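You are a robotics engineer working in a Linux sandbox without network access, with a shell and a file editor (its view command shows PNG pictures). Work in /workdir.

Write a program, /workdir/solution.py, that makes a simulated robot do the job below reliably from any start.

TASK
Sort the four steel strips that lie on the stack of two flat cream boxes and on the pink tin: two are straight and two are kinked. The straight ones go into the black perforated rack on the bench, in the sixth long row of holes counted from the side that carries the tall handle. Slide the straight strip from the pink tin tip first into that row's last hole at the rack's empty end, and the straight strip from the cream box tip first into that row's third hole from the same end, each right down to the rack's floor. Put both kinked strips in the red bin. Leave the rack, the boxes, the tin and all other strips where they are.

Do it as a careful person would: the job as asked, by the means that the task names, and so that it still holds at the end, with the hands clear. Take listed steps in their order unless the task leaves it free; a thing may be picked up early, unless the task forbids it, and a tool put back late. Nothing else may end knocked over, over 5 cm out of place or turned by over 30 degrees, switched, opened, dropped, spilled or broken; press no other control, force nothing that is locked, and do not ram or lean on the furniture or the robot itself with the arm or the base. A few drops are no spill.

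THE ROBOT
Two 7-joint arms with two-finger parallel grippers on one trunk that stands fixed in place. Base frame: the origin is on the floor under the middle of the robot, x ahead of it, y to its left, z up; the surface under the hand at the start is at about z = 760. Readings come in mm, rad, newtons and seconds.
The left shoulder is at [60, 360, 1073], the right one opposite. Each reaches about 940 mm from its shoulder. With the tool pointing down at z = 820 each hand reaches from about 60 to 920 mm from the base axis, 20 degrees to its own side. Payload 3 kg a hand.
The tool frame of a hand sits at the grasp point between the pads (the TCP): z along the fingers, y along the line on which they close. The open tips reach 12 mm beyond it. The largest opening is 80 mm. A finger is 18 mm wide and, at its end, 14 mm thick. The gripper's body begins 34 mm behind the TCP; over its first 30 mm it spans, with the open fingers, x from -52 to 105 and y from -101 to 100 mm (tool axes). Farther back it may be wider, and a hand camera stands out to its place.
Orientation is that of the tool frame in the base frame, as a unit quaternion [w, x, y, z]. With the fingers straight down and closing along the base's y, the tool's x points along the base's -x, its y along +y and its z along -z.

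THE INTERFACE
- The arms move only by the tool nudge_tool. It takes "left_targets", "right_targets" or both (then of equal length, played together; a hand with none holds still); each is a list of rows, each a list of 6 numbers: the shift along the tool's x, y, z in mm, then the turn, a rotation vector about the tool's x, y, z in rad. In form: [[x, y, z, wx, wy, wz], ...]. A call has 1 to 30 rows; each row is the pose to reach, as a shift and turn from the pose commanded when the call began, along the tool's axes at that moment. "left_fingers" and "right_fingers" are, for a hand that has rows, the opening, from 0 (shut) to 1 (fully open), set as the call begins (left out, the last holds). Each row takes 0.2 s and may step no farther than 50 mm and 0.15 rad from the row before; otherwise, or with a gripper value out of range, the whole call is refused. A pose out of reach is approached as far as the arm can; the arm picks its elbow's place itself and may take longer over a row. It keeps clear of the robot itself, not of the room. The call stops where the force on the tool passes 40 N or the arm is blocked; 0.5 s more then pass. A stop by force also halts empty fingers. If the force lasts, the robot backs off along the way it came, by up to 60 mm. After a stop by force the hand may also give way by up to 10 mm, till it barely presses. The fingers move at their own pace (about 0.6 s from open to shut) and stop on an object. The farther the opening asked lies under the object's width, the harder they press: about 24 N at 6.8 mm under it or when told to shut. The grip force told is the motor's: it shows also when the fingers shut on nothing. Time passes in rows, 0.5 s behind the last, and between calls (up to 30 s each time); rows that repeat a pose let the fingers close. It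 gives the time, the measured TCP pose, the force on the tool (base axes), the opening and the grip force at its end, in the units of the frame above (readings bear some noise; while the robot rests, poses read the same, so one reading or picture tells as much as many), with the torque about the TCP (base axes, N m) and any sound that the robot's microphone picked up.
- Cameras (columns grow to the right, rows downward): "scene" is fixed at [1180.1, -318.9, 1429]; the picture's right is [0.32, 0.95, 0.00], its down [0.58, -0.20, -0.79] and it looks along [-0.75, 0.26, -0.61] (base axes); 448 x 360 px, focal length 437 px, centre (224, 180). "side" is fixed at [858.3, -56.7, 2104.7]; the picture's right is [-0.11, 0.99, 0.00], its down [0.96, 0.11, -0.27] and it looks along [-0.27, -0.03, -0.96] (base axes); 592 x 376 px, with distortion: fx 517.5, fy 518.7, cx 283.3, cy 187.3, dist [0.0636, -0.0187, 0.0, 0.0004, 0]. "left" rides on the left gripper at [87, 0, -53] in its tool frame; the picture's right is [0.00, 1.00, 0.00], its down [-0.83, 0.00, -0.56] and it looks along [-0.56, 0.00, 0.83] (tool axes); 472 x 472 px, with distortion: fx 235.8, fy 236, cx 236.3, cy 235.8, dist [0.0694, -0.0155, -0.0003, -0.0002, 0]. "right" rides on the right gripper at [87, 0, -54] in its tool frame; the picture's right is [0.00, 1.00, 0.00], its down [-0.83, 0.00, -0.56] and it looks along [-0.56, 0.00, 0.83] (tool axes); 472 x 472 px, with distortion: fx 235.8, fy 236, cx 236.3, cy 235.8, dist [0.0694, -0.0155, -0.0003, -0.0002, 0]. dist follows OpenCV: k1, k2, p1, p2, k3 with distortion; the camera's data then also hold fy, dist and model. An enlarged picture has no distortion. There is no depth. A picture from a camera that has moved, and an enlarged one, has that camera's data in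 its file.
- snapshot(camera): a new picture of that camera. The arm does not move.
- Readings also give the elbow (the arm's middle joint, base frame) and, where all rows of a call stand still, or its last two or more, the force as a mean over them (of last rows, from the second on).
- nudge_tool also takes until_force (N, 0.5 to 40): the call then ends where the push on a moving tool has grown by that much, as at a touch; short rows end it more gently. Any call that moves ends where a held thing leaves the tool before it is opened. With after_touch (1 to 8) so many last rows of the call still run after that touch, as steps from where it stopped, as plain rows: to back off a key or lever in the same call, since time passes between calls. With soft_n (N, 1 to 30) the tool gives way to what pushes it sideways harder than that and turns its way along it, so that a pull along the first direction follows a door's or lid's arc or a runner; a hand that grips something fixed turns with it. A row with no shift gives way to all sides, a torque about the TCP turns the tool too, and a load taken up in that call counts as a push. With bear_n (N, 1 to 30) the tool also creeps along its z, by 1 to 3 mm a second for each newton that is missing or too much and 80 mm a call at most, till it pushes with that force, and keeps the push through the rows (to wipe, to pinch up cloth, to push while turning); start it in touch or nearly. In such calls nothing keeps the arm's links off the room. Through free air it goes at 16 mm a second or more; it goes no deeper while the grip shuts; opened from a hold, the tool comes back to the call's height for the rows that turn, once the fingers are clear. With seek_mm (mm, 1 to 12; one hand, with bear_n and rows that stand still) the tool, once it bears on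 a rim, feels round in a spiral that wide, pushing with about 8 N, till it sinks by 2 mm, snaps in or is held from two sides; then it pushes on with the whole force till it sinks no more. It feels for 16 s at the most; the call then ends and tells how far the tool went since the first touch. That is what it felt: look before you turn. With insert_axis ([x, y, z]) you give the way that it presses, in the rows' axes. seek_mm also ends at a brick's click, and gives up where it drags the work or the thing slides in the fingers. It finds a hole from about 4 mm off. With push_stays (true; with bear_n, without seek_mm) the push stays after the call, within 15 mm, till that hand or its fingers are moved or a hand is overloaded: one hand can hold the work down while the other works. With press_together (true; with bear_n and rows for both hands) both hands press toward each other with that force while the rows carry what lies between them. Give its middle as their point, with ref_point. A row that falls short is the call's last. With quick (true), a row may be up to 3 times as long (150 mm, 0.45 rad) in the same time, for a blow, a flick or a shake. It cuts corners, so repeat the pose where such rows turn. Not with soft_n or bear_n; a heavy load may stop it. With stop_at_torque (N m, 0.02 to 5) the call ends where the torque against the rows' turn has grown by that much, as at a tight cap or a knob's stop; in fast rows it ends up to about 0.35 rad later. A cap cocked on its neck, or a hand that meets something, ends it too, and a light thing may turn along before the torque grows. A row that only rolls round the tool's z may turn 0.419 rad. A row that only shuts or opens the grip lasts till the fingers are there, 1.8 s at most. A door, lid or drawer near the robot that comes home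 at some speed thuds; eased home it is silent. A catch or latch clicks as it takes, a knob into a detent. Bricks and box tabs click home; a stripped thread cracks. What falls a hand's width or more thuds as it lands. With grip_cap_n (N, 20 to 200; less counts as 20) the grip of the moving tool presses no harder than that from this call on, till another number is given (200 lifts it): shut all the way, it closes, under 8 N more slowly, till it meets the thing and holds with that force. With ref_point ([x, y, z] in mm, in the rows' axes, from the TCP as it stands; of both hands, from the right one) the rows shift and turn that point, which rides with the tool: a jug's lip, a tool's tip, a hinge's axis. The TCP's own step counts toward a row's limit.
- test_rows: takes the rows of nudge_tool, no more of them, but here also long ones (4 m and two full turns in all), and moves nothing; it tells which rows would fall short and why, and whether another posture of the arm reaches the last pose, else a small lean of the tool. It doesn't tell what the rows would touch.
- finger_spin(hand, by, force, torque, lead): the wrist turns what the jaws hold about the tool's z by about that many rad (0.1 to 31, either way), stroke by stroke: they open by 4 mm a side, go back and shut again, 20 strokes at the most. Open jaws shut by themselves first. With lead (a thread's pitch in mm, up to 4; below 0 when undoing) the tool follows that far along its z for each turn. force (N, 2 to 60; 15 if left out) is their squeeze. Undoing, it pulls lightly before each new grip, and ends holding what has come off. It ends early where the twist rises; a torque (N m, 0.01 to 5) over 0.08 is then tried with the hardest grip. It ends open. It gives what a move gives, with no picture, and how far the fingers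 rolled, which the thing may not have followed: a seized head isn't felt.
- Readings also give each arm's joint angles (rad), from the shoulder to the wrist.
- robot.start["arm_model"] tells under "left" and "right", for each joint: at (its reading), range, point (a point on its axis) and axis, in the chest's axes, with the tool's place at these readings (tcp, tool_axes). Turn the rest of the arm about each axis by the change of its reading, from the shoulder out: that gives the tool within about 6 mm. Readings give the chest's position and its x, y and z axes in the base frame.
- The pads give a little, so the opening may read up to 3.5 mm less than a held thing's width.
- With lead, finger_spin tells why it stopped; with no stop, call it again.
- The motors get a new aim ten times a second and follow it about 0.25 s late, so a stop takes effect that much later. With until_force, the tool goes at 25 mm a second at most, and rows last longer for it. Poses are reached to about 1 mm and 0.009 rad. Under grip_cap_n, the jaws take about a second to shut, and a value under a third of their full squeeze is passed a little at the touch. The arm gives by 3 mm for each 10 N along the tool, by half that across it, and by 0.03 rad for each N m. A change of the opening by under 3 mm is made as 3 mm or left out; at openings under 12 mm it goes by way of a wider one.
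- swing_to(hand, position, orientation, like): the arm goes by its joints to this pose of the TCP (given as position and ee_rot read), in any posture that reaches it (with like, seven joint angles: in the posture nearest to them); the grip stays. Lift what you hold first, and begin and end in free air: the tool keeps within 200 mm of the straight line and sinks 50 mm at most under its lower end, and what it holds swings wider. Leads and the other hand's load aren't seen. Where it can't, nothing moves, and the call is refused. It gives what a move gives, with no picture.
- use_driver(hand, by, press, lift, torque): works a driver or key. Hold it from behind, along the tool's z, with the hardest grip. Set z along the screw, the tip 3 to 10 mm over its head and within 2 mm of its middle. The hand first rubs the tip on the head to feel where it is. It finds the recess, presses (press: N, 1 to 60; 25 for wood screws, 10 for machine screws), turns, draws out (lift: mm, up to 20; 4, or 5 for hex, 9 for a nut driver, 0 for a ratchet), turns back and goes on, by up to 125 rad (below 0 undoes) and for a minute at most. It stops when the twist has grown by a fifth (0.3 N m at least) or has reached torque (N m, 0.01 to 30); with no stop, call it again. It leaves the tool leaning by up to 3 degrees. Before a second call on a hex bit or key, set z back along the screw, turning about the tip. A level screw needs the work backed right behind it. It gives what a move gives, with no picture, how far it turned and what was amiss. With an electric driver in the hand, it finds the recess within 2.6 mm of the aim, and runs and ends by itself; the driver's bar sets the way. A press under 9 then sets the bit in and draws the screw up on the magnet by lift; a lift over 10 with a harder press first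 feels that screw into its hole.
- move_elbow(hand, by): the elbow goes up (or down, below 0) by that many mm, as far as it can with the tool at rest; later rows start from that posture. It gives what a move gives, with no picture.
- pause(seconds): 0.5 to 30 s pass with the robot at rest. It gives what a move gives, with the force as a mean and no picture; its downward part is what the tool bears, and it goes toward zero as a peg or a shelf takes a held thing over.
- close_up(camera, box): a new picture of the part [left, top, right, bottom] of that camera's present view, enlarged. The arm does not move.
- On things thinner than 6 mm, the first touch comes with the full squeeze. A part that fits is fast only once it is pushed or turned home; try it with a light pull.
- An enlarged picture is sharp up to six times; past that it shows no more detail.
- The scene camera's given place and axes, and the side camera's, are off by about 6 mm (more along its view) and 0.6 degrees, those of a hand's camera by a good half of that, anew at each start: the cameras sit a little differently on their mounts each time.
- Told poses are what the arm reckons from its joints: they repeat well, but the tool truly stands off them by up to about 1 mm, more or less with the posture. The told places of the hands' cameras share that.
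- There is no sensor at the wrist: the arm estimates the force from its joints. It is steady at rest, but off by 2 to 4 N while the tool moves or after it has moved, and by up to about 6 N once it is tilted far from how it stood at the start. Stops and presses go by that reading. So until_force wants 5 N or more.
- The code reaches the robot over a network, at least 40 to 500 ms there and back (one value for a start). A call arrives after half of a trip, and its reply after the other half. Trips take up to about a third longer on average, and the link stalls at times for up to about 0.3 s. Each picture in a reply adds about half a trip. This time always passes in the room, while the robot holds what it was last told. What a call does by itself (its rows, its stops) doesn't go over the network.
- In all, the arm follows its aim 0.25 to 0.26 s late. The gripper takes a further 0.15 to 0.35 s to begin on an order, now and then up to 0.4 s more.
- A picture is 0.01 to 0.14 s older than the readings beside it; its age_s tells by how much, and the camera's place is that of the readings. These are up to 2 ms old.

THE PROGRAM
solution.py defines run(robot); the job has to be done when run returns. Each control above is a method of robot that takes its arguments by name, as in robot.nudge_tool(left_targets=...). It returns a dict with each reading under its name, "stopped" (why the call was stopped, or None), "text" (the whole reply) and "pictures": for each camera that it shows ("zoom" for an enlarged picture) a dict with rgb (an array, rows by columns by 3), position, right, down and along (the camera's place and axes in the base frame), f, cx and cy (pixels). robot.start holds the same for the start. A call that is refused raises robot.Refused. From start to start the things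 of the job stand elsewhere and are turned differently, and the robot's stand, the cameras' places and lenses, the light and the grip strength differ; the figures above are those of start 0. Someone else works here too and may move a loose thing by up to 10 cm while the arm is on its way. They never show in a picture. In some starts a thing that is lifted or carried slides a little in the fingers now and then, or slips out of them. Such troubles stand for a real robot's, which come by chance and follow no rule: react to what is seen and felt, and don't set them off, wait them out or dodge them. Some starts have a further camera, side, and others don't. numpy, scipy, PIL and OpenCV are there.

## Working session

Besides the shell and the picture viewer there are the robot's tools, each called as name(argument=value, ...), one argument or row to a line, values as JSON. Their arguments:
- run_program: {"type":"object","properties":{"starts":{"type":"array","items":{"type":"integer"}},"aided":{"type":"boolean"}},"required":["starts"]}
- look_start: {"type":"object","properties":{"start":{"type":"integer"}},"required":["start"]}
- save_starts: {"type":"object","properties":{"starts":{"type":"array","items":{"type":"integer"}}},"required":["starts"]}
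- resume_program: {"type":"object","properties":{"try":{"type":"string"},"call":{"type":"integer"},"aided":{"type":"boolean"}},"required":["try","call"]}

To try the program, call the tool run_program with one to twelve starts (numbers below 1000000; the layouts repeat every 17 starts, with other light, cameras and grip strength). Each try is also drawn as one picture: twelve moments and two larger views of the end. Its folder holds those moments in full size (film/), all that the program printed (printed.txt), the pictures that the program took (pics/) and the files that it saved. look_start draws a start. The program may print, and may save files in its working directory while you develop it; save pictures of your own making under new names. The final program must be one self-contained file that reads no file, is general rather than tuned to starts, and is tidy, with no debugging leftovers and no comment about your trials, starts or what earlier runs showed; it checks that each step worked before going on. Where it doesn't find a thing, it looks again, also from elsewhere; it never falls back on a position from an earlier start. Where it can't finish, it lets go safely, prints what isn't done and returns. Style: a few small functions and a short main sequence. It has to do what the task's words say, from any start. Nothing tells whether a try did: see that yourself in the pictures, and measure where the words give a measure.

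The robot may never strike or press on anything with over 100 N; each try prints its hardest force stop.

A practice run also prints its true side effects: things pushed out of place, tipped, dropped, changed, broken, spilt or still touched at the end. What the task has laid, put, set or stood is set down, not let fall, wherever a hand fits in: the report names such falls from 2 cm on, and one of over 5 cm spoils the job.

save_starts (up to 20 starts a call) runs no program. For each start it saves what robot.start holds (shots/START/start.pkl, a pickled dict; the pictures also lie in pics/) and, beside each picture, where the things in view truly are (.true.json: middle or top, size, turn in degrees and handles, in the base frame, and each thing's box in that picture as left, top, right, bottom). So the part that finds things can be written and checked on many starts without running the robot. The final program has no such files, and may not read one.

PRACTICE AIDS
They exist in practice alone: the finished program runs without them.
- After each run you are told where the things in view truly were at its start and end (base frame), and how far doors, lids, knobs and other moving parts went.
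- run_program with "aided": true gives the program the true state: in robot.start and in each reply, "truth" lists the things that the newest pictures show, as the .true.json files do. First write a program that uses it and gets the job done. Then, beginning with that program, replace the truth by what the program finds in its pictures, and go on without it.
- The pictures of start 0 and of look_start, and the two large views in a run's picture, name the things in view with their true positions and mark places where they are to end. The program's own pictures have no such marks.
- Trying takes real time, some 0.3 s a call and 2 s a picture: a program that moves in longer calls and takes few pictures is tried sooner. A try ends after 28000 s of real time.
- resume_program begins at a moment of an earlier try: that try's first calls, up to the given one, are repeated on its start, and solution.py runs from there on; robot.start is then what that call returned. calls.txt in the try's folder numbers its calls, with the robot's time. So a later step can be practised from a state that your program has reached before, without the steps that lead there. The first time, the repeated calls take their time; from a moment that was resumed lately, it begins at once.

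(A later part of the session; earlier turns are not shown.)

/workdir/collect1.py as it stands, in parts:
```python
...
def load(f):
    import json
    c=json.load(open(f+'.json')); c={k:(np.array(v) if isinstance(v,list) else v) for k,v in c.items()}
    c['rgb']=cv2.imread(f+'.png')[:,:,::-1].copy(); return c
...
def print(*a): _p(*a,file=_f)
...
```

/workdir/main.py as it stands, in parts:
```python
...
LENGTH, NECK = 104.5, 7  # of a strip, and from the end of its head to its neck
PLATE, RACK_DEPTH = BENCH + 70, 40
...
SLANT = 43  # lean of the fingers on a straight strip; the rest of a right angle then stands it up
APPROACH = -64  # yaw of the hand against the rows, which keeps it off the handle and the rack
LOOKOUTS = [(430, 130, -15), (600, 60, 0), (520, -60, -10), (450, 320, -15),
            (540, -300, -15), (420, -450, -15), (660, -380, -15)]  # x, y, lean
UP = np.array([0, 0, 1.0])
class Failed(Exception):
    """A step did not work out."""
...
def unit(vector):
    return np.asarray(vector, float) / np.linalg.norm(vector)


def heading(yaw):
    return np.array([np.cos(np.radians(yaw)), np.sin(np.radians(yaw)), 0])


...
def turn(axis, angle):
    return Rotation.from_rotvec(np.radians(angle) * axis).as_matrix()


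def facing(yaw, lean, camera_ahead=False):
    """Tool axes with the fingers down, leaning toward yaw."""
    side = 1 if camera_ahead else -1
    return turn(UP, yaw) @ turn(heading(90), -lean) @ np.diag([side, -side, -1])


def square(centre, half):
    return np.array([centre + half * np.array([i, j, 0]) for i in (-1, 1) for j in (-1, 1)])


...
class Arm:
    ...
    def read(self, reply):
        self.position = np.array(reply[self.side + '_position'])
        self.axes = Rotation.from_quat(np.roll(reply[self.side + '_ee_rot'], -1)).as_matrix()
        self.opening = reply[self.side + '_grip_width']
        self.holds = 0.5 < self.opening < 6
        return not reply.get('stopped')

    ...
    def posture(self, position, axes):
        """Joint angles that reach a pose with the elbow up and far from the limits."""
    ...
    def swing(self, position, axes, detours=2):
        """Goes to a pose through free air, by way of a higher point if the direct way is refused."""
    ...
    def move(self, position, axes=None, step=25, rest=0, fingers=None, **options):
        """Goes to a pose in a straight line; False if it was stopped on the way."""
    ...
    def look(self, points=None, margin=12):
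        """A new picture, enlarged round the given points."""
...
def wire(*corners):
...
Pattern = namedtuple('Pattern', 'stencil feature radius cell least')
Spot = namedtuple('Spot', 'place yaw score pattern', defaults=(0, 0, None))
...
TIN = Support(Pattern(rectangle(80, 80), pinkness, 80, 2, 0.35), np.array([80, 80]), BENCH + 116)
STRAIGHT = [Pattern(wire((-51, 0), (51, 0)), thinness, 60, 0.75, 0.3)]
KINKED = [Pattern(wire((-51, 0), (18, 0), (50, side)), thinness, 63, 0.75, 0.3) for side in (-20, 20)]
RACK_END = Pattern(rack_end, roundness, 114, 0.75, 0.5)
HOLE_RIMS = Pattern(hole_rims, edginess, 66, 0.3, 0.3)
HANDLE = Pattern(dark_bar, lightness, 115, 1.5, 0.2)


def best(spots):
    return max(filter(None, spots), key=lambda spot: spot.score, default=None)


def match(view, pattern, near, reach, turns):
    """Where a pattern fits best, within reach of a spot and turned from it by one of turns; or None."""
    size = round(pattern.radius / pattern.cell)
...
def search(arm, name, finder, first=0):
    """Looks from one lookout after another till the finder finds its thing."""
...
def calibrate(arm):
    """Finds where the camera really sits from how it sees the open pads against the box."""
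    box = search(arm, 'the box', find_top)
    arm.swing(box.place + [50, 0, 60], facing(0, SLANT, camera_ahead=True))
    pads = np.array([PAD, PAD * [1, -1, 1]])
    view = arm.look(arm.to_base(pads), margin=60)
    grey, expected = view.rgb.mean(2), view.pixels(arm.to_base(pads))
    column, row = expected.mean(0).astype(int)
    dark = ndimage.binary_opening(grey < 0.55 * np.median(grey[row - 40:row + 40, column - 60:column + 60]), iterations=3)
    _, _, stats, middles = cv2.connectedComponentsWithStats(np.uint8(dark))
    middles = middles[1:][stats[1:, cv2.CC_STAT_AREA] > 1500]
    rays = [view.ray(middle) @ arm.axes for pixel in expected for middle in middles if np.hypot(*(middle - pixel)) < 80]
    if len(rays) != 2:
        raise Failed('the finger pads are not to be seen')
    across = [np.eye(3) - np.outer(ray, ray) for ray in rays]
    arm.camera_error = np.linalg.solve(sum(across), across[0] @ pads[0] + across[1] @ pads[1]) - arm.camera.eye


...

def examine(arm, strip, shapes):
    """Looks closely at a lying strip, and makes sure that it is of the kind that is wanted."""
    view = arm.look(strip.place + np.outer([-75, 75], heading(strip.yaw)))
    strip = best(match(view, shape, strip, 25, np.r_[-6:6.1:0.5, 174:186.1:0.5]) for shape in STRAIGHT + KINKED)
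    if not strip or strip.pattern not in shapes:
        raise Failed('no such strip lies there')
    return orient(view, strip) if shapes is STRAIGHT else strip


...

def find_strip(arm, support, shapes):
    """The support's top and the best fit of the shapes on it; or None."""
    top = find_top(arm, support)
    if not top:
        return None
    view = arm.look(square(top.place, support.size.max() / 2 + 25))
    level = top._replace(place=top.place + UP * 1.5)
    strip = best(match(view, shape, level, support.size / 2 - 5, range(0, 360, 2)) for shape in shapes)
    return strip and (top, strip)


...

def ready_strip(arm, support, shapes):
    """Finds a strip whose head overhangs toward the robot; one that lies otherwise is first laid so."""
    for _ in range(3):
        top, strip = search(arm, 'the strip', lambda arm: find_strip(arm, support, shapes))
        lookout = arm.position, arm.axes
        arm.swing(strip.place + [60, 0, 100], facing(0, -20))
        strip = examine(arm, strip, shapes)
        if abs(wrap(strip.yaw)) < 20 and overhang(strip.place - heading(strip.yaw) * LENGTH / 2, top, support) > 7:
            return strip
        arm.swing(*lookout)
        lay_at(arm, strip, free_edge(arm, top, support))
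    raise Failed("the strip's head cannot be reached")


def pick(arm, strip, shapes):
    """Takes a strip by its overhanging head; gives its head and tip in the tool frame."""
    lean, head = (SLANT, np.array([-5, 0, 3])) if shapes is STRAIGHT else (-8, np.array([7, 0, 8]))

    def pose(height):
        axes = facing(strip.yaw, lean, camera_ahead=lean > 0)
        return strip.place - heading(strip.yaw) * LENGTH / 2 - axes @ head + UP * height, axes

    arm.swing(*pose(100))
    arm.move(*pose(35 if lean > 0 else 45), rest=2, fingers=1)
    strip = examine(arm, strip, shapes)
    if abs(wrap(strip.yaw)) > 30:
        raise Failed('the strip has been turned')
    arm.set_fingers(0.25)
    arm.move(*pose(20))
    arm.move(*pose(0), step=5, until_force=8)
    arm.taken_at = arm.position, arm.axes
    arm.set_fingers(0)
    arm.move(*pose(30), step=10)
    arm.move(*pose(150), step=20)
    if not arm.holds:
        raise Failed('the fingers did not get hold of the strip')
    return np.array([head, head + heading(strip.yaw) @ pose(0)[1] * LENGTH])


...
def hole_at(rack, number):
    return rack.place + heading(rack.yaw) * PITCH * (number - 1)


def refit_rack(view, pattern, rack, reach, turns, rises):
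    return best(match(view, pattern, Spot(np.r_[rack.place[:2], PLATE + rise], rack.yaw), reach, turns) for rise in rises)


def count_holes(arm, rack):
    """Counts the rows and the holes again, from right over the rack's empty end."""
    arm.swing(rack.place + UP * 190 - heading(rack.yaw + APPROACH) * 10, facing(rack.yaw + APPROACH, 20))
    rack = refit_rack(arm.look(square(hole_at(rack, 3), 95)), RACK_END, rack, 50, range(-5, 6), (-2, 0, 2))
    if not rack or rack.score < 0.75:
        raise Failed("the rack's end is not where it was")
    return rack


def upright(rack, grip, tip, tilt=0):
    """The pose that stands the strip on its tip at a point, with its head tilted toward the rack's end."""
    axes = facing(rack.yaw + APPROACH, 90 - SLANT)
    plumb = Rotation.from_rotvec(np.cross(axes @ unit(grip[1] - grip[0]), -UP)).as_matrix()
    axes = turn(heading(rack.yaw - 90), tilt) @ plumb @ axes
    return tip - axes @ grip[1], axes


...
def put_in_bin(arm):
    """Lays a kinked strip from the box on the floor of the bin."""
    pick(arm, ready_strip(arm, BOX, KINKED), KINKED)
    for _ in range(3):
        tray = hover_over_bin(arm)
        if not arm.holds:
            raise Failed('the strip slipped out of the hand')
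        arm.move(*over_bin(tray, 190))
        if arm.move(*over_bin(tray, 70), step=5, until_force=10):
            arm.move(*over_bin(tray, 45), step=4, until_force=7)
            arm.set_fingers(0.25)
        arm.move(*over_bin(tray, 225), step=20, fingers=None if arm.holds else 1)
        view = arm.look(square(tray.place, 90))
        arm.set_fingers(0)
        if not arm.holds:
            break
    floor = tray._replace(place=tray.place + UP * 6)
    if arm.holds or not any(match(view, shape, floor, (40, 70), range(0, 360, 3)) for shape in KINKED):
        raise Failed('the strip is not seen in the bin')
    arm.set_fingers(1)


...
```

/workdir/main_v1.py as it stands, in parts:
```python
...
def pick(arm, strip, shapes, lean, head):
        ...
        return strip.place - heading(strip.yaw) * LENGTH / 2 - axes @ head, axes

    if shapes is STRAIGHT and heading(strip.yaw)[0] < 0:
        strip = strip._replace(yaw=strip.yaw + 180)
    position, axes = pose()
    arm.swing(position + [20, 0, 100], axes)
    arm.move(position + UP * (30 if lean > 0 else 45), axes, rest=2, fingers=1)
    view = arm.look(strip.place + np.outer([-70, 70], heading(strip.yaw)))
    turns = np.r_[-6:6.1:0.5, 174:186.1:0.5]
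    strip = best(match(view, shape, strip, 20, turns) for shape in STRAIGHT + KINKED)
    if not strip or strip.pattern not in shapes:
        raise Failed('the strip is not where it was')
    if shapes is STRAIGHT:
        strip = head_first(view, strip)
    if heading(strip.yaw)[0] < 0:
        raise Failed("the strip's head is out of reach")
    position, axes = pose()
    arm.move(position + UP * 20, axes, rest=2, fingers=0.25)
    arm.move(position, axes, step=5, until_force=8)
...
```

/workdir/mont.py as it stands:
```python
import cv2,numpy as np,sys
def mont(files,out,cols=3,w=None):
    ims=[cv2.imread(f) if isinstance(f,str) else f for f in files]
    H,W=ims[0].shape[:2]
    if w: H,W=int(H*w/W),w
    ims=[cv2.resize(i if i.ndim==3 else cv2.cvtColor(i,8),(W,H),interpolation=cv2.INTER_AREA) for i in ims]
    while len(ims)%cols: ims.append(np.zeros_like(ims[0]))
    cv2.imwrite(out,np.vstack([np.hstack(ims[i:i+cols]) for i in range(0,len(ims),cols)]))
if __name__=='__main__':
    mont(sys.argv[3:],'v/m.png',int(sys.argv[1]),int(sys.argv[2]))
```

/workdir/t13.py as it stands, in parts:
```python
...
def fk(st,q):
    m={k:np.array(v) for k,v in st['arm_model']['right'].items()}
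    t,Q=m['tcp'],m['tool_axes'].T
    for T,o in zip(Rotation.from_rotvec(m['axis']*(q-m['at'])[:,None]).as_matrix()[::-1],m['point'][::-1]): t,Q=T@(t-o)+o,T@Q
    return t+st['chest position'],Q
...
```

```bash
cd /workdir && cat t13.py; cat tail.py; cat build.py; cat mkres.py; sed -n 1,200p runs/014_start1013/log.txt | cut -c1-260 | sed -n 55,100p
```

```text
from rec import *
import sys
def fk(st,q):
    m={k:np.array(v) for k,v in st['arm_model']['right'].items()}
    t,Q=m['tcp'],m['tool_axes'].T
    for T,o in zip(Rotation.from_rotvec(m['axis']*(q-m['at'])[:,None]).as_matrix()[::-1],m['point'][::-1]): t,Q=T@(t-o)+o,T@Q
    return t+st['chest position'],Q
if __name__=='__main__':
 for d in sys.argv[1:]:
    st,C=pickle.load(open(d+'/rec.pkl','rb')); last=st; print(d)
    for i,(n,k,r) in enumerate(C):
        if n=='swing_to':
            a,b=np.array(last['right_joint angles']),np.array(k['like'])
            P=np.array([fk(st,a+(b-a)*s)[0] for s in np.linspace(0,1,21)]); u=M.unit(P[-1]-P[0]+1e-6)
            dev=np.linalg.norm(np.cross(P-P[0],u),axis=1).max()
            if dev>15: print(i+1,P[0].round(),P[10].round(),P[-1].round(),'dev %.0f sink %.0f'%(dev,min(P[0,2],P[-1,2])-P[:,2].min()),'dq %.2f'%abs(b-a).max(),'REFUSED' if isinstance(r,str) else round(r['time_s']-last['time_s'],1))
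        if not isinstance(r,str) and 'right_position' in r: last=r
    print(last['left_position'],last['left_elbow'],st['left_position'],st['right_position'])


# ======== development recorder
import pickle as _pk, functools as _ft, traceback as _tb, time as _tm
np.set_printoptions(precision=1, suppress=True, linewidth=250)
_L = []
def _log(*a): _L.append(' '.join(str(x).replace('\n', '') for x in a))
def _fmt(r):
    if isinstance(r, Spot): return f'Spot({r.place} yaw {r.yaw:.1f} score {r.score:.2f})'
    if isinstance(r, tuple): return '(' + ', '.join(map(_fmt, r)) + ')'
    if isinstance(r, (float, np.floating)): return f'{r:.3f}'
    return str(r)
def _wrap(name):
    f = globals().get(name)
    if f is None: return
    @_ft.wraps(f)
    def g(*a, **k):
        try: r = f(*a, **k)
        except Exception as e:
            _log('  !!', name, repr(e)[:200]); raise
        _log('  >>', name, _fmt(r), *[f'{n}={_fmt(getattr(g, n))}' for n in ('score', 'info') if hasattr(g, n)]); return r
    globals()[name] = g
for _n in 'find_top find_rack find_bin measure_grip examine free_edge lay_at let_go ready_strip pick count_holes aim enter sink stands_in put_in_rack put_in_bin'.split(): _wrap(_n)
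_cal = calibrate
def calibrate(arm, *a):
    r = _cal(arm, *a); _log('  >> camera_error', arm.camera_error); return r
class _Rec:
    def __init__(s, robot): s.r = robot; s.start = robot.start; s.Refused = robot.Refused; s.calls = []
    def __getattr__(s, n):
        def f(**k):
            try: r = getattr(s.r, n)(**k)
            except s.Refused as e:
                s.calls.append((n, k, str(e))); _log(len(s.calls), n, 'REFUSED', str(e)[:200], k.get('position')); raise
            s.calls.append((n, k, r))
            if 'right_position' in r: _log(len(s.calls), n, 't', r['time_s'], r['right_position'], 'F', r['right_contact_force'], 'w', r['right_grip_width'], r['right_gripper_force'], ('STOP ' + r['stopped'][:110]) if r.get('stopped') else '', ' '.join(l for l in r['text'].split('\n') if 'ound' in l or 'hear' in l)[:120])
            else: _log(len(s.calls), n)
            return r
        return f
_run = run
def run(robot):
    rec = _Rec(robot)
    try: _run(rec)
    except Exception:
        _log(_tb.format_exc()); print(_tb.format_exc()[-400:])
    open('log.txt', 'w').write('\n'.join(_L) + '\n')
    _pk.dump((dict(robot.start), rec.calls), open('rec.pkl', 'wb'))
import sys
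s=open('main.py').read()
def dbg(a,expr):
    global s
    assert s.count(a)==1,a
    ind=a[:len(a)-len(a.lstrip())]
    s=s.replace(a,f"{ind}_log('  ##',{expr})\n{a}")
dbg("    if scores.max() < 0.25:","'trace%d %.2f'%(shaft[1],scores.max())")
dbg("    if max(near, far) < 2 * min","'neck %.2f'%(max(near,far)/min(near,far)),'shift %.2f'%shift")
dbg("    return math.dist(view.at_height(end","'entry %.2f'%math.dist(view.at_height(end - view.eye, hole[2]), near_rim)")
dbg("        if abs(wrap(strip.yaw)) < 20 and","'overhang%d %.1f'%(support.height,overhang(strip.place - heading(strip.yaw) * LENGTH / 2, top, support))")
dbg("    return Spot(np.array([*fit.x[:2], BENCH])","'binres %.2f'%np.median(abs(fit.fun))")
dbg("    return rack if match(view, HANDLE","'handle %.2f'%match(view, HANDLE._replace(least=-9), Spot(foot, np.degrees(np.arctan2(y, x))), (0, 35), range(-6, 7, 2)).score")
dbg("            return True\n    return False\n\n\ndef stands","'floor %.1f'%(arm.to_base(grip[1])[2]-floor[2])")
t=open('tail.py').read()
extra=open(sys.argv[1]).read() if len(sys.argv)>1 else ''
open('solution.py','w').write(s+extra+t)
import pickle,sys,re
d=sys.argv[1]; st,C=pickle.load(open(d+'/rec.pkl','rb'))
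e=[float(x) for x in re.search(r'camera_error \[(.*?)\]',open(d+'/log.txt').read())[1].split()]
print(f'''
def resumed(robot):
    robot.start.setdefault('arm_model',{st['arm_model']!r})
    robot.start['pictures']=robot.snapshot(camera='right')['pictures']
    arm=Arm(robot,'right'); arm.camera_error=np.array({e}); return arm
''')
34 nudge_tool t 69.5 [811.0, 11.9, 893.2] F [1.5, -1.1, 3.2] w 24.4 0.1  
35 nudge_tool t 71.0 [773.0, -11.4, 932.2] F [0.0, -1.9, 2.4] w 24.4 0.1  
36 close_up
  ## trace45 0.78
  >> stands_in True
37 nudge_tool t 72.7 [773.5, -11.7, 1022.3] F [0.0, -1.5, 2.8] w 80.1 0.0  
  >> put_in_rack None
38 swing_to t 75.6 [600.3, 59.9, 1179.7] F [-1.0, -0.9, 2.1] w 80.1 0.1  
39 close_up
  ## handle 0.41
  >> find_rack Spot([817.1   3.3 830. ] yaw 92.0 score 0.64)
40 swing_to t 82.0 [429.5, 129.6, 1180.1] F [-0.3, 0.2, 3.0] w 80.1 0.1  
41 close_up
  >> find_top Spot([558.2 275.8 856. ] yaw 0.0 score 0.88)
42 close_up
43 swing_to REFUSED it found no way there; nothing moved [543.9901724369944, 291.5572044492393, 957.5]
44 swing_to t 84.7 [447.3, 210.5, 1128.7] F [-1.3, -1.1, 3.0] w 80.1 0.2  
45 swing_to REFUSED it found no way there; nothing moved [543.9901724369944, 291.5572044492393, 957.5]
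46 swing_to REFUSED it found no way there; nothing moved [455.6450862184972, 251.02860222461965, 1103.1]
  !! ready_strip Refused('it found no way there; nothing moved')
  !! put_in_rack Refused('it found no way there; nothing moved')
47 nudge_tool t 85.9 [447.2, 210.4, 1128.8] F [-1.2, -1.1, 2.9] w 80.1 0.0  
48 nudge_tool t 87.9 [447.2, 210.4, 1128.8] F [-1.2, -1.2, 2.9] w 80.1 0.0  
  >> let_go None
49 swing_to t 89.3 [600.5, 59.6, 1180.9] F [-0.4, -0.5, 3.6] w 80.1 0.1  
50 close_up
  ## handle 0.39
  >> find_rack Spot([828.1  -3.  830. ] yaw 92.0 score 0.64)
51 swing_to t 96.8 [430.3, 129.5, 1180.4] F [-1.4, 0.2, 2.5] w 80.1 0.0  
52 close_up
  >> find_top Spot([559.5 275.8 856. ] yaw 0.0 score 0.90)
53 close_up
54 swing_to REFUSED it found no way there; nothing moved [543.0499564732304, 291.55098931966415, 957.5]
55 swing_to t 100.3 [447.0, 210.6, 1129.7] F [1.6, 0.3, 1.9] w 80.1 0.1  
56 swing_to REFUSED it found no way there; nothing moved [543.0499564732304, 291.55098931966415, 957.5]
57 swing_to REFUSED it found no way there; nothing moved [455.0249782366152, 251.0754946598321, 1103.6]
  !! ready_strip Refused('it found no way there; nothing moved')
  !! put_in_rack Refused('it found no way there; nothing moved')
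58 nudge_tool t 101.5 [447.0, 210.6, 1129.6] F [1.6, 0.3, 1.9] w 80.1 0.1  
59 nudge_tool t 103.6 [447.0, 210.6, 1129.6] F [1.6, 0.4, 1.9] w 80.1 0.1  
  >> let_go None
60 swing_to t 104.8 [600.3, 59.5, 1180.4] F [0.3, -0.2, 2.2] w 80.1 0.2  
61 close_up
  ## handle 0.41
  >> find_rack Spot([816.9   3.3 830. ] yaw 92.0 score 0.67)
62 swing_to t 112.5 [430.8, 129.9, 1179.5] F [0.2, 0.5, 1.6] w 80.1 0.0  
```

```bash
cd /workdir && ls runs/014_start1013 runs/014_start1013/film; cat runs/014_start1013/calls.txt | sed -n 36,56p | cut -c1-300
```

```text
runs/014_start1013:
calls.txt
film
film.png
log.txt
pics
printed.txt
rec.pkl
solution.py

runs/014_start1013/film:
00_0s.png
01_20s.png
02_35s.png
03_49s.png
04_63s.png
05_76s.png
06_97s.png
07_113s.png
08_126s.png
09_142s.png
10_158s.png
11_174s.png
36 71.2 s close_up
37 72.7 s nudge_tool
38 75.6 s swing_to
39 75.7 s close_up
40 82.0 s swing_to
41 82.1 s close_up
42 82.4 s close_up
43 84.7 s swing_to
44 85.9 s nudge_tool
45 87.9 s nudge_tool
46 89.3 s swing_to
47 89.5 s close_up
48 96.8 s swing_to
49 96.9 s close_up
50 97.2 s close_up
51 100.3 s swing_to
52 101.5 s nudge_tool
53 103.6 s nudge_tool
54 104.8 s swing_to
55 105.0 s close_up
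56 112.5 s swing_to
```

```bash
cd /workdir && cat rec.py; cat > t14.py <<'E'
from t13 import *
np.set_printoptions(precision=2,suppress=True,linewidth=200)
st,C=pickle.load(open(sys.argv[1]+'/rec.pkl','rb'))
print(np.array(st['arm_model']['right']['range']).T)
print(np.array(st['arm_model']['right']['point']))
for i,(n,k,r) in enumerate(C[:int(sys.argv[2])]):
    if n=='swing_to':
        p,Q=fk(st,np.array(k['like']))
        print(i+1,np.round(k['position']),'like',np.array(k['like']),'err %.1f'%np.linalg.norm(p-k['position']),'REFUSED' if isinstance(r,str) else (np.array(r['right_joint angles']),r['right_elbow'],r['time_s']))
E
python3 t14.py runs/014_start1013 80
```

```text
import pickle,glob,re,numpy as np,cv2
import main as M
from mont import mont
from scipy.spatial.transform import Rotation
np.set_printoptions(precision=1,suppress=True,linewidth=200)
def bgr(a): return np.ascontiguousarray(np.clip(np.nan_to_num(a),0,255).astype(np.uint8)[:,:,::-1])
def u8(a): a=np.asarray(a,float); return ((a-a.min())/(np.ptp(a)+1e-9)*255).astype(np.uint8)
class Fake:
    to_base=M.Arm.to_base; to_tool=M.Arm.to_tool
    def look(s,*a,**k): return s.view
def views(d):
    st,C=pickle.load(open(d+'/rec.pkl','rb')); last=st; out={}
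    e=np.array([float(x) for x in re.search(r'camera_error \[(.*?)\]',open(d+'/log.txt').read())[1].split()])
    for i,(n,k,r) in enumerate(C):
        if isinstance(r,str): continue
        if 'right_position' in r: last=r
        else:
            a=Fake(); a.position=np.array(last['right_position']); a.axes=Rotation.from_quat(np.roll(last['right_ee_rot'],-1)).as_matrix(); a.opening=last['right_grip_width']
            a.view=M.View(r['pictures']['zoom'],a.axes@e); out[i+1]=a
    return out
[[-2.86 -1.73 -2.86  0.1  -2.86 -0.58 -3.65]
 [ 2.86  1.73  2.86  3.04  2.86  3.12  2.08]]
[[  60.  -360.     0. ]
 [  60.  -360.     0. ]
 [  94.9 -351.8  314. ]
 [ 172.7 -325.8  304.6]
 [ 538.4 -202.9  231.1]
 [ 538.4 -202.9  231.1]
 [ 621.6 -174.8  124. ]]
2 [ 430.  130. 1180.] like [ 0.86  0.29 -0.    1.38  0.2   1.64  0.85] err 0.0 (array([0.84, 0.3 , 0.02, 1.37, 0.19, 1.65, 0.86]), [173.2, -230.8, 1351.0], 4.6)
4 [607. 271. 916.] like [ 0.93  0.95 -0.    1.16 -0.92  0.76 -1.61] err 0.0 (array([ 0.91,  0.95,  0.04,  1.16, -0.95,  0.78, -1.6 ]), [245.0, -118.1, 1190.0], 9.1)
6 [ 600.   60. 1180.] like [ 0.66  0.44 -0.    1.19  0.    1.52  0.66] err 0.0 (array([ 0.68,  0.43, -0.03,  1.19,  0.02,  1.52,  0.65]), [223.0, -231.0, 1325.1], 13.2)
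8 [ 430.  130. 1180.] like [ 0.86  0.29 -0.    1.38  0.2   1.64  0.85] err 0.0 (array([ 0.86,  0.3 , -0.  ,  1.37,  0.19,  1.65,  0.85]), [173.0, -230.1, 1351.2], 20.1)
11 [626.  37. 978.] like [ 0.56  0.75 -0.    1.15  0.18  1.53  0.52] err 0.0 (array([0.56, 0.76, 0.01, 1.15, 0.17, 1.54, 0.53]), [294.8, -213.0, 1246.0], 23.4)
13 [516.  41. 983.] like [ 0.76  0.16  0.    2.22 -1.26  0.52 -1.3 ] err 0.0 (array([ 0.68,  0.16,  0.08,  2.21, -1.28,  0.53, -1.3 ]), [158.9, -271.0, 1370.9], 28.0)
22 [ 808.   -1. 1020.] like [ 0.44  0.81 -0.    1.09  0.02  0.89 -0.05] err 0.0 (array([ 0.46,  0.81, -0.03,  1.09,  0.04,  0.89, -0.06]), [317.0, -233.9, 1231.0], 48.5)
24 [ 810.   17. 1020.] like [ 0.48  0.72 -0.01  1.48  0.11  0.12 -0.12] err 0.0 (array([ 0.46,  0.72,  0.01,  1.48,  0.07,  0.12, -0.09]), [301.2, -239.1, 1257.1], 51.1)
38 [ 600.   60. 1180.] like [ 0.66  0.44 -0.    1.19  0.    1.52  0.66] err 0.0 (array([ 0.63,  0.44,  0.04,  1.18, -0.02,  1.52,  0.67]), [225.9, -233.9, 1323.9], 75.6)
40 [ 430.  130. 1180.] like [ 0.86  0.29 -0.    1.38  0.2   1.64  0.85] err 0.0 (array([ 0.86,  0.29, -0.  ,  1.38,  0.2 ,  1.64,  0.85]), [170.9, -231.8, 1352.0], 82.0)
43 [544. 292. 958.] like [0.79 1.2  0.27 0.47 0.03 1.61 0.92] err 35.0 REFUSED
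44 [ 447.  211. 1129.] like [ 0.89  0.66 -0.01  0.94  0.28  1.76  0.91] err 0.0 (array([0.87, 0.66, 0.04, 0.94, 0.25, 1.75, 0.92]), [224.9, -160.2, 1272.2], 84.7)
45 [544. 292. 958.] like [0.79 1.2  0.27 0.47 0.03 1.61 0.92] err 35.0 REFUSED
46 [ 456.  251. 1103.] like [0.86 0.98 0.16 0.47 0.16 1.89 1.  ] err 2.9 REFUSED
49 [ 600.   60. 1180.] like [ 0.66  0.44 -0.    1.19  0.    1.52  0.66] err 0.0 (array([ 0.66,  0.43, -0.  ,  1.19,  0.  ,  1.51,  0.66]), [224.0, -233.2, 1325.0], 89.3)
51 [ 430.  130. 1180.] like [ 0.86  0.29 -0.    1.38  0.2   1.64  0.85] err 0.0 (array([0.85, 0.29, 0.  , 1.38, 0.19, 1.64, 0.86]), [171.9, -230.9, 1350.9], 96.8)
54 [543. 292. 958.] like [0.79 1.2  0.27 0.47 0.02 1.61 0.92] err 34.6 REFUSED
55 [ 447.  211. 1129.] like [ 0.89  0.66 -0.01  0.94  0.28  1.76  0.91] err 0.0 (array([0.87, 0.66, 0.04, 0.94, 0.25, 1.76, 0.93]), [225.1, -160.0, 1271.9], 100.3)
56 [543. 292. 958.] like [0.79 1.2  0.27 0.47 0.02 1.61 0.92] err 34.6 REFUSED
57 [ 455.  251. 1104.] like [0.86 0.98 0.16 0.47 0.16 1.89 1.  ] err 2.8 REFUSED
60 [ 600.   60. 1180.] like [ 0.66  0.44 -0.    1.19  0.    1.52  0.66] err 0.0 (array([ 0.67,  0.43, -0.01,  1.19,  0.01,  1.51,  0.65]), [223.9, -231.9, 1324.9], 104.8)
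62 [ 430.  130. 1180.] like [ 0.86  0.29 -0.    1.38  0.2   1.64  0.85] err 0.0 (array([0.84, 0.29, 0.01, 1.38, 0.19, 1.64, 0.85]), [172.0, -232.0, 1352.1], 112.5)
65 [544. 292. 958.] like [0.79 1.2  0.27 0.47 0.03 1.61 0.92] err 35.0 REFUSED
66 [ 447.  211. 1128.] like [ 0.89  0.66 -0.01  0.94  0.28  1.76  0.91] err 0.0 (array([0.86, 0.66, 0.05, 0.95, 0.24, 1.75, 0.92]), [226.0, -160.9, 1271.9], 116.0)
67 [544. 292. 958.] like [0.79 1.2  0.27 0.47 0.03 1.61 0.92] err 35.0 REFUSED
68 [ 456.  251. 1103.] like [0.86 0.98 0.16 0.47 0.16 1.89 1.  ] err 3.0 REFUSED
71 [ 430.  130. 1180.] like [ 0.86  0.29 -0.    1.38  0.2   1.64  0.85] err 0.0 (array([0.83, 0.29, 0.03, 1.38, 0.19, 1.64, 0.86]), [173.0, -233.0, 1352.1], 121.0)
74 [542. 222. 958.] like [0.77 1.18 0.14 0.47 0.13 1.72 0.84] err 2.9 REFUSED
75 [ 446.  175. 1129.] like [ 0.86  0.51 -0.01  1.18  0.27  1.68  0.86] err 0.0 (array([0.83, 0.51, 0.05, 1.18, 0.24, 1.67, 0.87]), [210.0, -190.2, 1308.0], 123.7)
76 [542. 222. 958.] like [0.77 1.18 0.14 0.47 0.13 1.72 0.84] err 2.9 REFUSED
77 [ 454.  199. 1103.] like [ 0.88  0.62 -0.01  1.08  0.27  1.67  0.87] err 0.0 (array([ 0.89,  0.61, -0.02,  1.08,  0.27,  1.67,  0.87]), [218.9, -167.8, 1284.0], 125.1)
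78 [542. 222. 958.] like [0.77 1.18 0.14 0.47 0.13 1.72 0.84] err 2.9 REFUSED
```

View /workdir/runs/014_start1013/film.png

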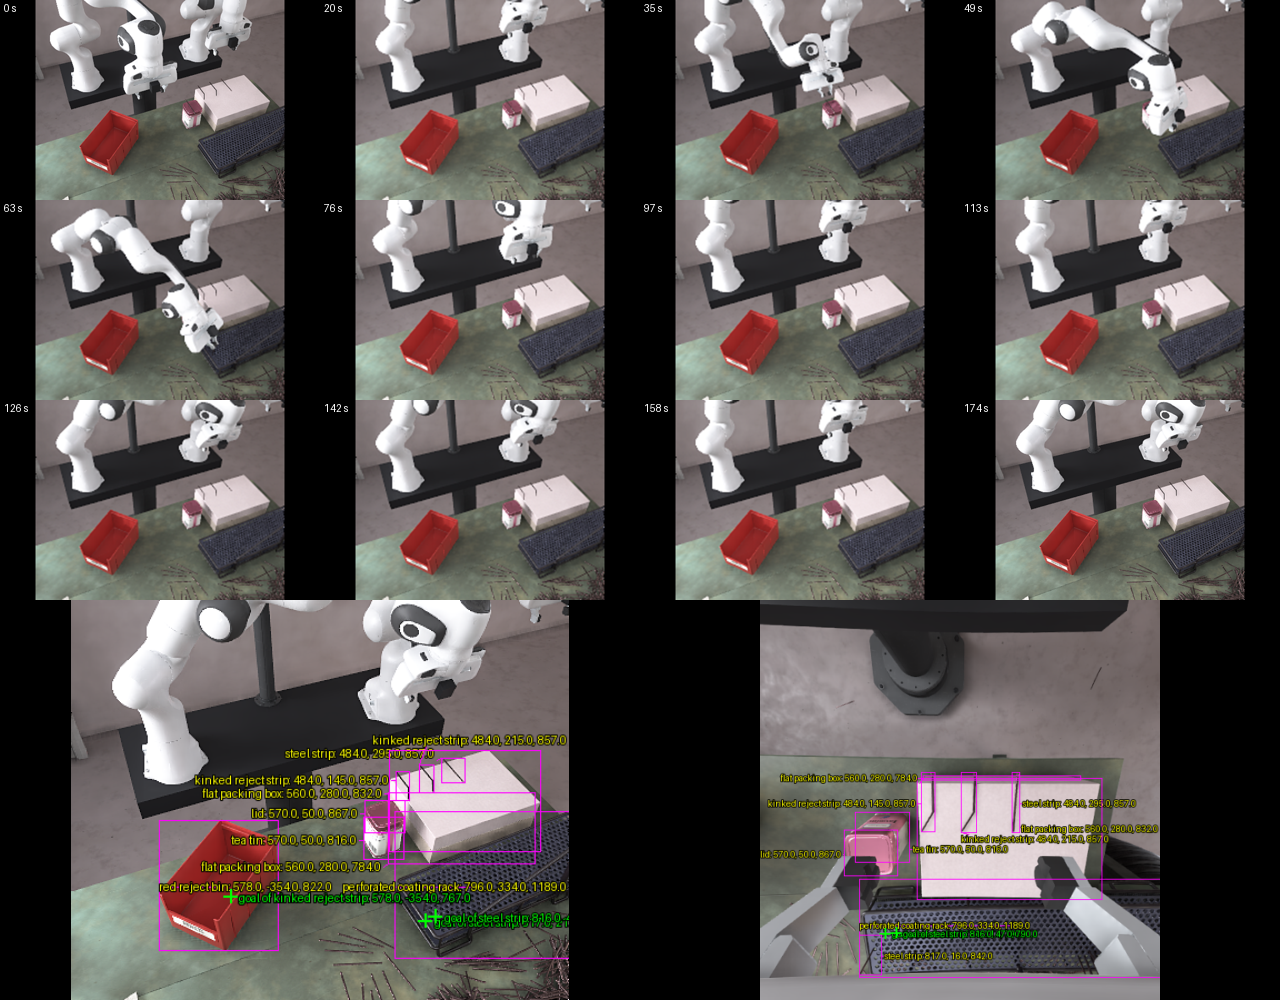

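```bash
cd /workdir && cat > reach.py <<'E'
from t13 import *
st,C=pickle.load(open('runs/014_start1013/rec.pkl','rb'))
class R: start=st
arm=M.Arm(R,'right')
U=M.UP
def ok(p,A):
    q=arm.posture(p,A); t,Q=fk(st,q); return np.linalg.norm(t-p)<0.5 and abs(Q-A).max()<0.01 and q[3]>0.55
def margin(p,A):
    d=M.unit(np.r_[(p-[60,-360,0])[:2],0]); lo,hi=-160,320
    while hi-lo>10:
        m=(lo+hi)/2
        if ok(p+d*m,A): lo=m
        else: hi=m
    return lo
for bx,by in [(510,180),(560,280),(610,330)]:
    b=np.array([bx,by,856.]); hole=np.array([bx+257,by-259,830.]); rack=M.Spot(hole,92)
    grip=np.array([[-5,0,3],[-5+71.3,0,3+76.4]])
    P={'calib':(b+[50,0,60],M.facing(0,43,True)),
       'straight+150':(b+[-128,15,150],M.facing(0,43,True)),'straight':(b+[-128,15,0],M.facing(0,43,True)),
       'kinked+150':(b+[-121,-54,158],M.facing(0,-8)),'kinked':(b+[-121,-54,8],M.facing(0,-8)),'kinkinsp':(b+[-76-30,-54,80],M.facing(0,-8)),
       'lay straight':(b+[-76,15,4],M.facing(0,0)),'lay straight 60':(b+[-76,15,4],M.facing(60,0)),
       'count':(hole+U*190-M.heading(28)*10,M.facing(28,20)),'up':M.upright(rack,grip,hole+U*85),'down':M.upright(rack,grip,hole-U*40)}
    print((bx,by),{k:margin(*v) for k,v in P.items()})
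print([ (l,margin(np.array([l[0],l[1],1180.]),M.facing(0,l[2]))) for l in M.LOOKOUTS])
E
python3 reach.py; python3 - <<'E'
import json,glob
for s in range(17):
    f=glob.glob(f'/workdir/shots/{s}/pics/*scene*.true.json')[0]
    T=json.load(open(f))
    T=T if isinstance(T,list) else T.get('things',T)
    print(s,[(t['name'][:8],t.get('middle'),t.get('turn')) for t in T if 'bin' in t['name'] or 'tea tin' in t['name']])
E
```

```text
(510, 180) {'calib': 147.5, 'straight+150': 215.0, 'straight': 215.0, 'kinked+150': 185.0, 'kinked': 200.0, 'kinkinsp': 185.0, 'lay straight': 132.5, 'lay straight 60': 132.5, 'count': 110.0, 'up': 162.5, 'down': 162.5}
(560, 280) {'calib': 35.0, 'straight+150': 102.5, 'straight': 102.5, 'kinked+150': 72.5, 'kinked': 87.5, 'kinkinsp': 80.0, 'lay straight': 20.0, 'lay straight 60': 20.0, 'count': 20.0, 'up': 80.0, 'down': 72.5}
(610, 330) {'calib': -32.5, 'straight+150': 35.0, 'straight': 35.0, 'kinked+150': 5.0, 'kinked': 20.0, 'kinkinsp': 5.0, 'lay straight': -47.5, 'lay straight 60': -47.5, 'count': -47.5, 'up': 12.5, 'down': 5.0}
[((430, 130, -15), 80.0), ((600, 60, 0), 50.0), ((520, -60, -10), 147.5), ((450, 320, -15), -85.0), ((540, -300, -15), 185.0), ((420, -450, -15), 297.5), ((660, -380, -15), 65.0)]
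0 [('red reje', None, None), ('tea tin', None, None)]
1 [('red reje', None, None), ('tea tin', None, None)]
2 [('red reje', None, None), ('tea tin', None, None)]
3 [('red reje', None, None), ('tea tin', None, None)]
4 [('red reje', None, None), ('tea tin', None, None)]
5 [('red reje', None, None), ('tea tin', None, None)]
6 [('red reje', None, None), ('tea tin', None, None)]
7 [('red reje', None, None), ('tea tin', None, None)]
8 [('red reje', None, None), ('tea tin', None, None)]
9 [('red reje', None, None)]
10 [('red reje', None, None), ('tea tin', None, None)]
11 [('red reje', None, None)]
12 [('red reje', None, None), ('tea tin', None, None)]
13 [('red reje', None, None), ('tea tin', None, None)]
14 [('red reje', None, None)]
15 [('red reje', None, None)]
16 [('red reje', None, None)]
```

```bash
cd /workdir && cp main.py main_v2.py && python3 - <<'E'
s=open('main.py').read()
def rep(a,b,n=1):
    global s
    assert s.count(a)==n,(a,s.count(a))
    s=s.replace(a,b)
rep("(520, -60, -10), (450, 320, -15),","(520, -60, -10), (400, 230, 0),")
rep("""STRAIGHT = [Pattern(wire((-51, 0), (51, 0)), thinness, 60, 0.75, 0.3)]
KINKED = [Pattern(wire((-51, 0), (18, 0), (50, side)), thinness, 63, 0.75, 0.3) for side in (-20, 20)]
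""","")
rep("""HANDLE = Pattern(dark_bar, lightness, 115, 1.5, 0.2)
""","""HANDLE = Pattern(dark_bar, lightness, 115, 1.5, 0.2)

# A kind of strip: its looks, the tool axes for taking one that points ahead, and its head's place in the jaws.
Kind = namedtuple('Kind', 'patterns axes head')
STRAIGHT = Kind([Pattern(wire((-51, 0), (51, 0)), thinness, 60, 0.75, 0.3)],
                facing(0, SLANT, camera_ahead=True), np.array([-5, 0, 3]))
KINKED = Kind([Pattern(wire((-51, 0), (18, 0), (50, side)), thinness, 63, 0.75, 0.3) for side in (-20, 20)],
              facing(0, -8), np.array([7, 0, 8]))
""")
rep("box.place + [50, 0, 60]","box.place + [35, -25, 60]")
rep("""    dark = ndimage.binary_opening(grey < 0.55 * np.median(grey[row - 40:row + 40, column - 60:column + 60]), iterations=3)
""","""    cream = np.median(grey[row - 40:row + 40, column - 60:column + 60])
    dark = ndimage.binary_opening(grey < 0.55 * cream, iterations=3)
""")
rep("def examine(arm, strip, shapes):","def examine(arm, strip, kind):")
rep("""    strip = best(match(view, shape, strip, 25, np.r_[-6:6.1:0.5, 174:186.1:0.5]) for shape in STRAIGHT + KINKED)
    if not strip or strip.pattern not in shapes:""","""    turns = np.r_[-6:6.1:0.5, 174:186.1:0.5]
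    strip = best(match(view, pattern, strip, 25, turns) for pattern in STRAIGHT.patterns + KINKED.patterns)
    if not strip or strip.pattern not in kind.patterns:""")
rep("if shapes is STRAIGHT else strip","if kind is STRAIGHT else strip")
rep("def find_strip(arm, support, shapes):","def find_strip(arm, support, kind):")
rep("the best fit of the shapes on it; or None.","a strip of that kind on it; or None.")
rep("match(view, shape, level, support.size / 2 - 5, range(0, 360, 2)) for shape in shapes","match(view, pattern, level, support.size / 2 - 5, range(0, 360, 2)) for pattern in kind.patterns")
rep("def ready_strip(arm, support, shapes):","def ready_strip(arm, support, kind):")
rep("find_strip(arm, support, shapes))","find_strip(arm, support, kind))")
rep("arm.swing(strip.place + [60, 0, 100], facing(0, -20))","arm.swing(strip.place + [-30, 0, 85], kind.axes)")
rep("examine(arm, strip, shapes)","examine(arm, strip, kind)",2)
rep("def pick(arm, strip, shapes):","def pick(arm, strip, kind):")
rep("""    lean, head = (SLANT, np.array([-5, 0, 3])) if shapes is STRAIGHT else (-8, np.array([7, 0, 8]))

""","")
rep("""        axes = facing(strip.yaw, lean, camera_ahead=lean > 0)
        return strip.place - heading(strip.yaw) * LENGTH / 2 - axes @ head + UP * height, axes

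    arm.swing(*pose(100))
    arm.move(*pose(35 if lean > 0 else 45), rest=2, fingers=1)""","""        axes = turn(UP, strip.yaw) @ kind.axes
        return strip.place - heading(strip.yaw) * LENGTH / 2 - axes @ kind.head + UP * height, axes

    arm.move(*pose(35 if kind is STRAIGHT else 45), rest=2, fingers=1)""")
rep("np.array([head, head + heading(strip.yaw) @ pose(0)[1] * LENGTH])","np.array([kind.head, kind.head + heading(0) @ kind.axes * LENGTH])")
rep("""    return best(match(view, pattern, Spot(np.r_[rack.place[:2], PLATE + rise], rack.yaw), reach, turns) for rise in rises)
""","""    levels = [Spot(np.r_[rack.place[:2], PLATE + rise], rack.yaw) for rise in rises]
    return best(match(view, pattern, level, reach, turns) for level in levels)
""")
rep('''    """Counts the rows and the holes again, from right over the rack's empty end."""
    arm.swing(rack.place + UP * 190 - heading(rack.yaw + APPROACH) * 10, facing(rack.yaw + APPROACH, 20))
    rack = refit_rack(arm.look(square(hole_at(rack, 3), 95)), RACK_END, rack, 50, range(-5, 6), (-2, 0, 2))
    if not rack or rack.score < 0.75:
        raise Failed("the rack's end is not where it was")
    return rack
''','''    """Counts the rows and the holes again, till the rack's empty end lies in the middle of the picture."""
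    for _ in range(3):
        arm.swing(rack.place + UP * 190 - heading(rack.yaw + APPROACH) * 20, facing(rack.yaw + APPROACH, 20))
        seen = refit_rack(arm.look(square(hole_at(rack, 3), 95)), RACK_END, rack, 50, range(-5, 6), (-2, 0, 2))
        if seen and math.dist(seen.place, rack.place) < 20:
            return seen
        rack = seen or search(arm, 'the rack', find_rack, first=1)
    raise Failed("the rack's end cannot be made out")
''')
rep("""    if arm.holds or not any(match(view, shape, floor, (40, 70), range(0, 360, 3)) for shape in KINKED):""",
"""    if arm.holds or not any(match(view, pattern, floor, (40, 70), range(0, 360, 3)) for pattern in KINKED.patterns):""")
open('main.py','w').write(s)
E
grep -n "shape" main.py | grep -v "\.shape\|reshape"; awk 'length>120' main.py; python3 build.py && python3 - <<'E'
exec(open('/workdir/reach.py').read().split('for bx,by')[0])
print([ (l,margin(np.array([l[0],l[1],1180.]),M.facing(0,l[2]))) for l in M.LOOKOUTS])
E
```

```text
[((430, 130, -15), 80.0), ((600, 60, 0), 50.0), ((520, -60, -10), 147.5), ((400, 230, 0), 50.0), ((540, -300, -15), 185.0), ((420, -450, -15), 297.5), ((660, -380, -15), 65.0)]
```

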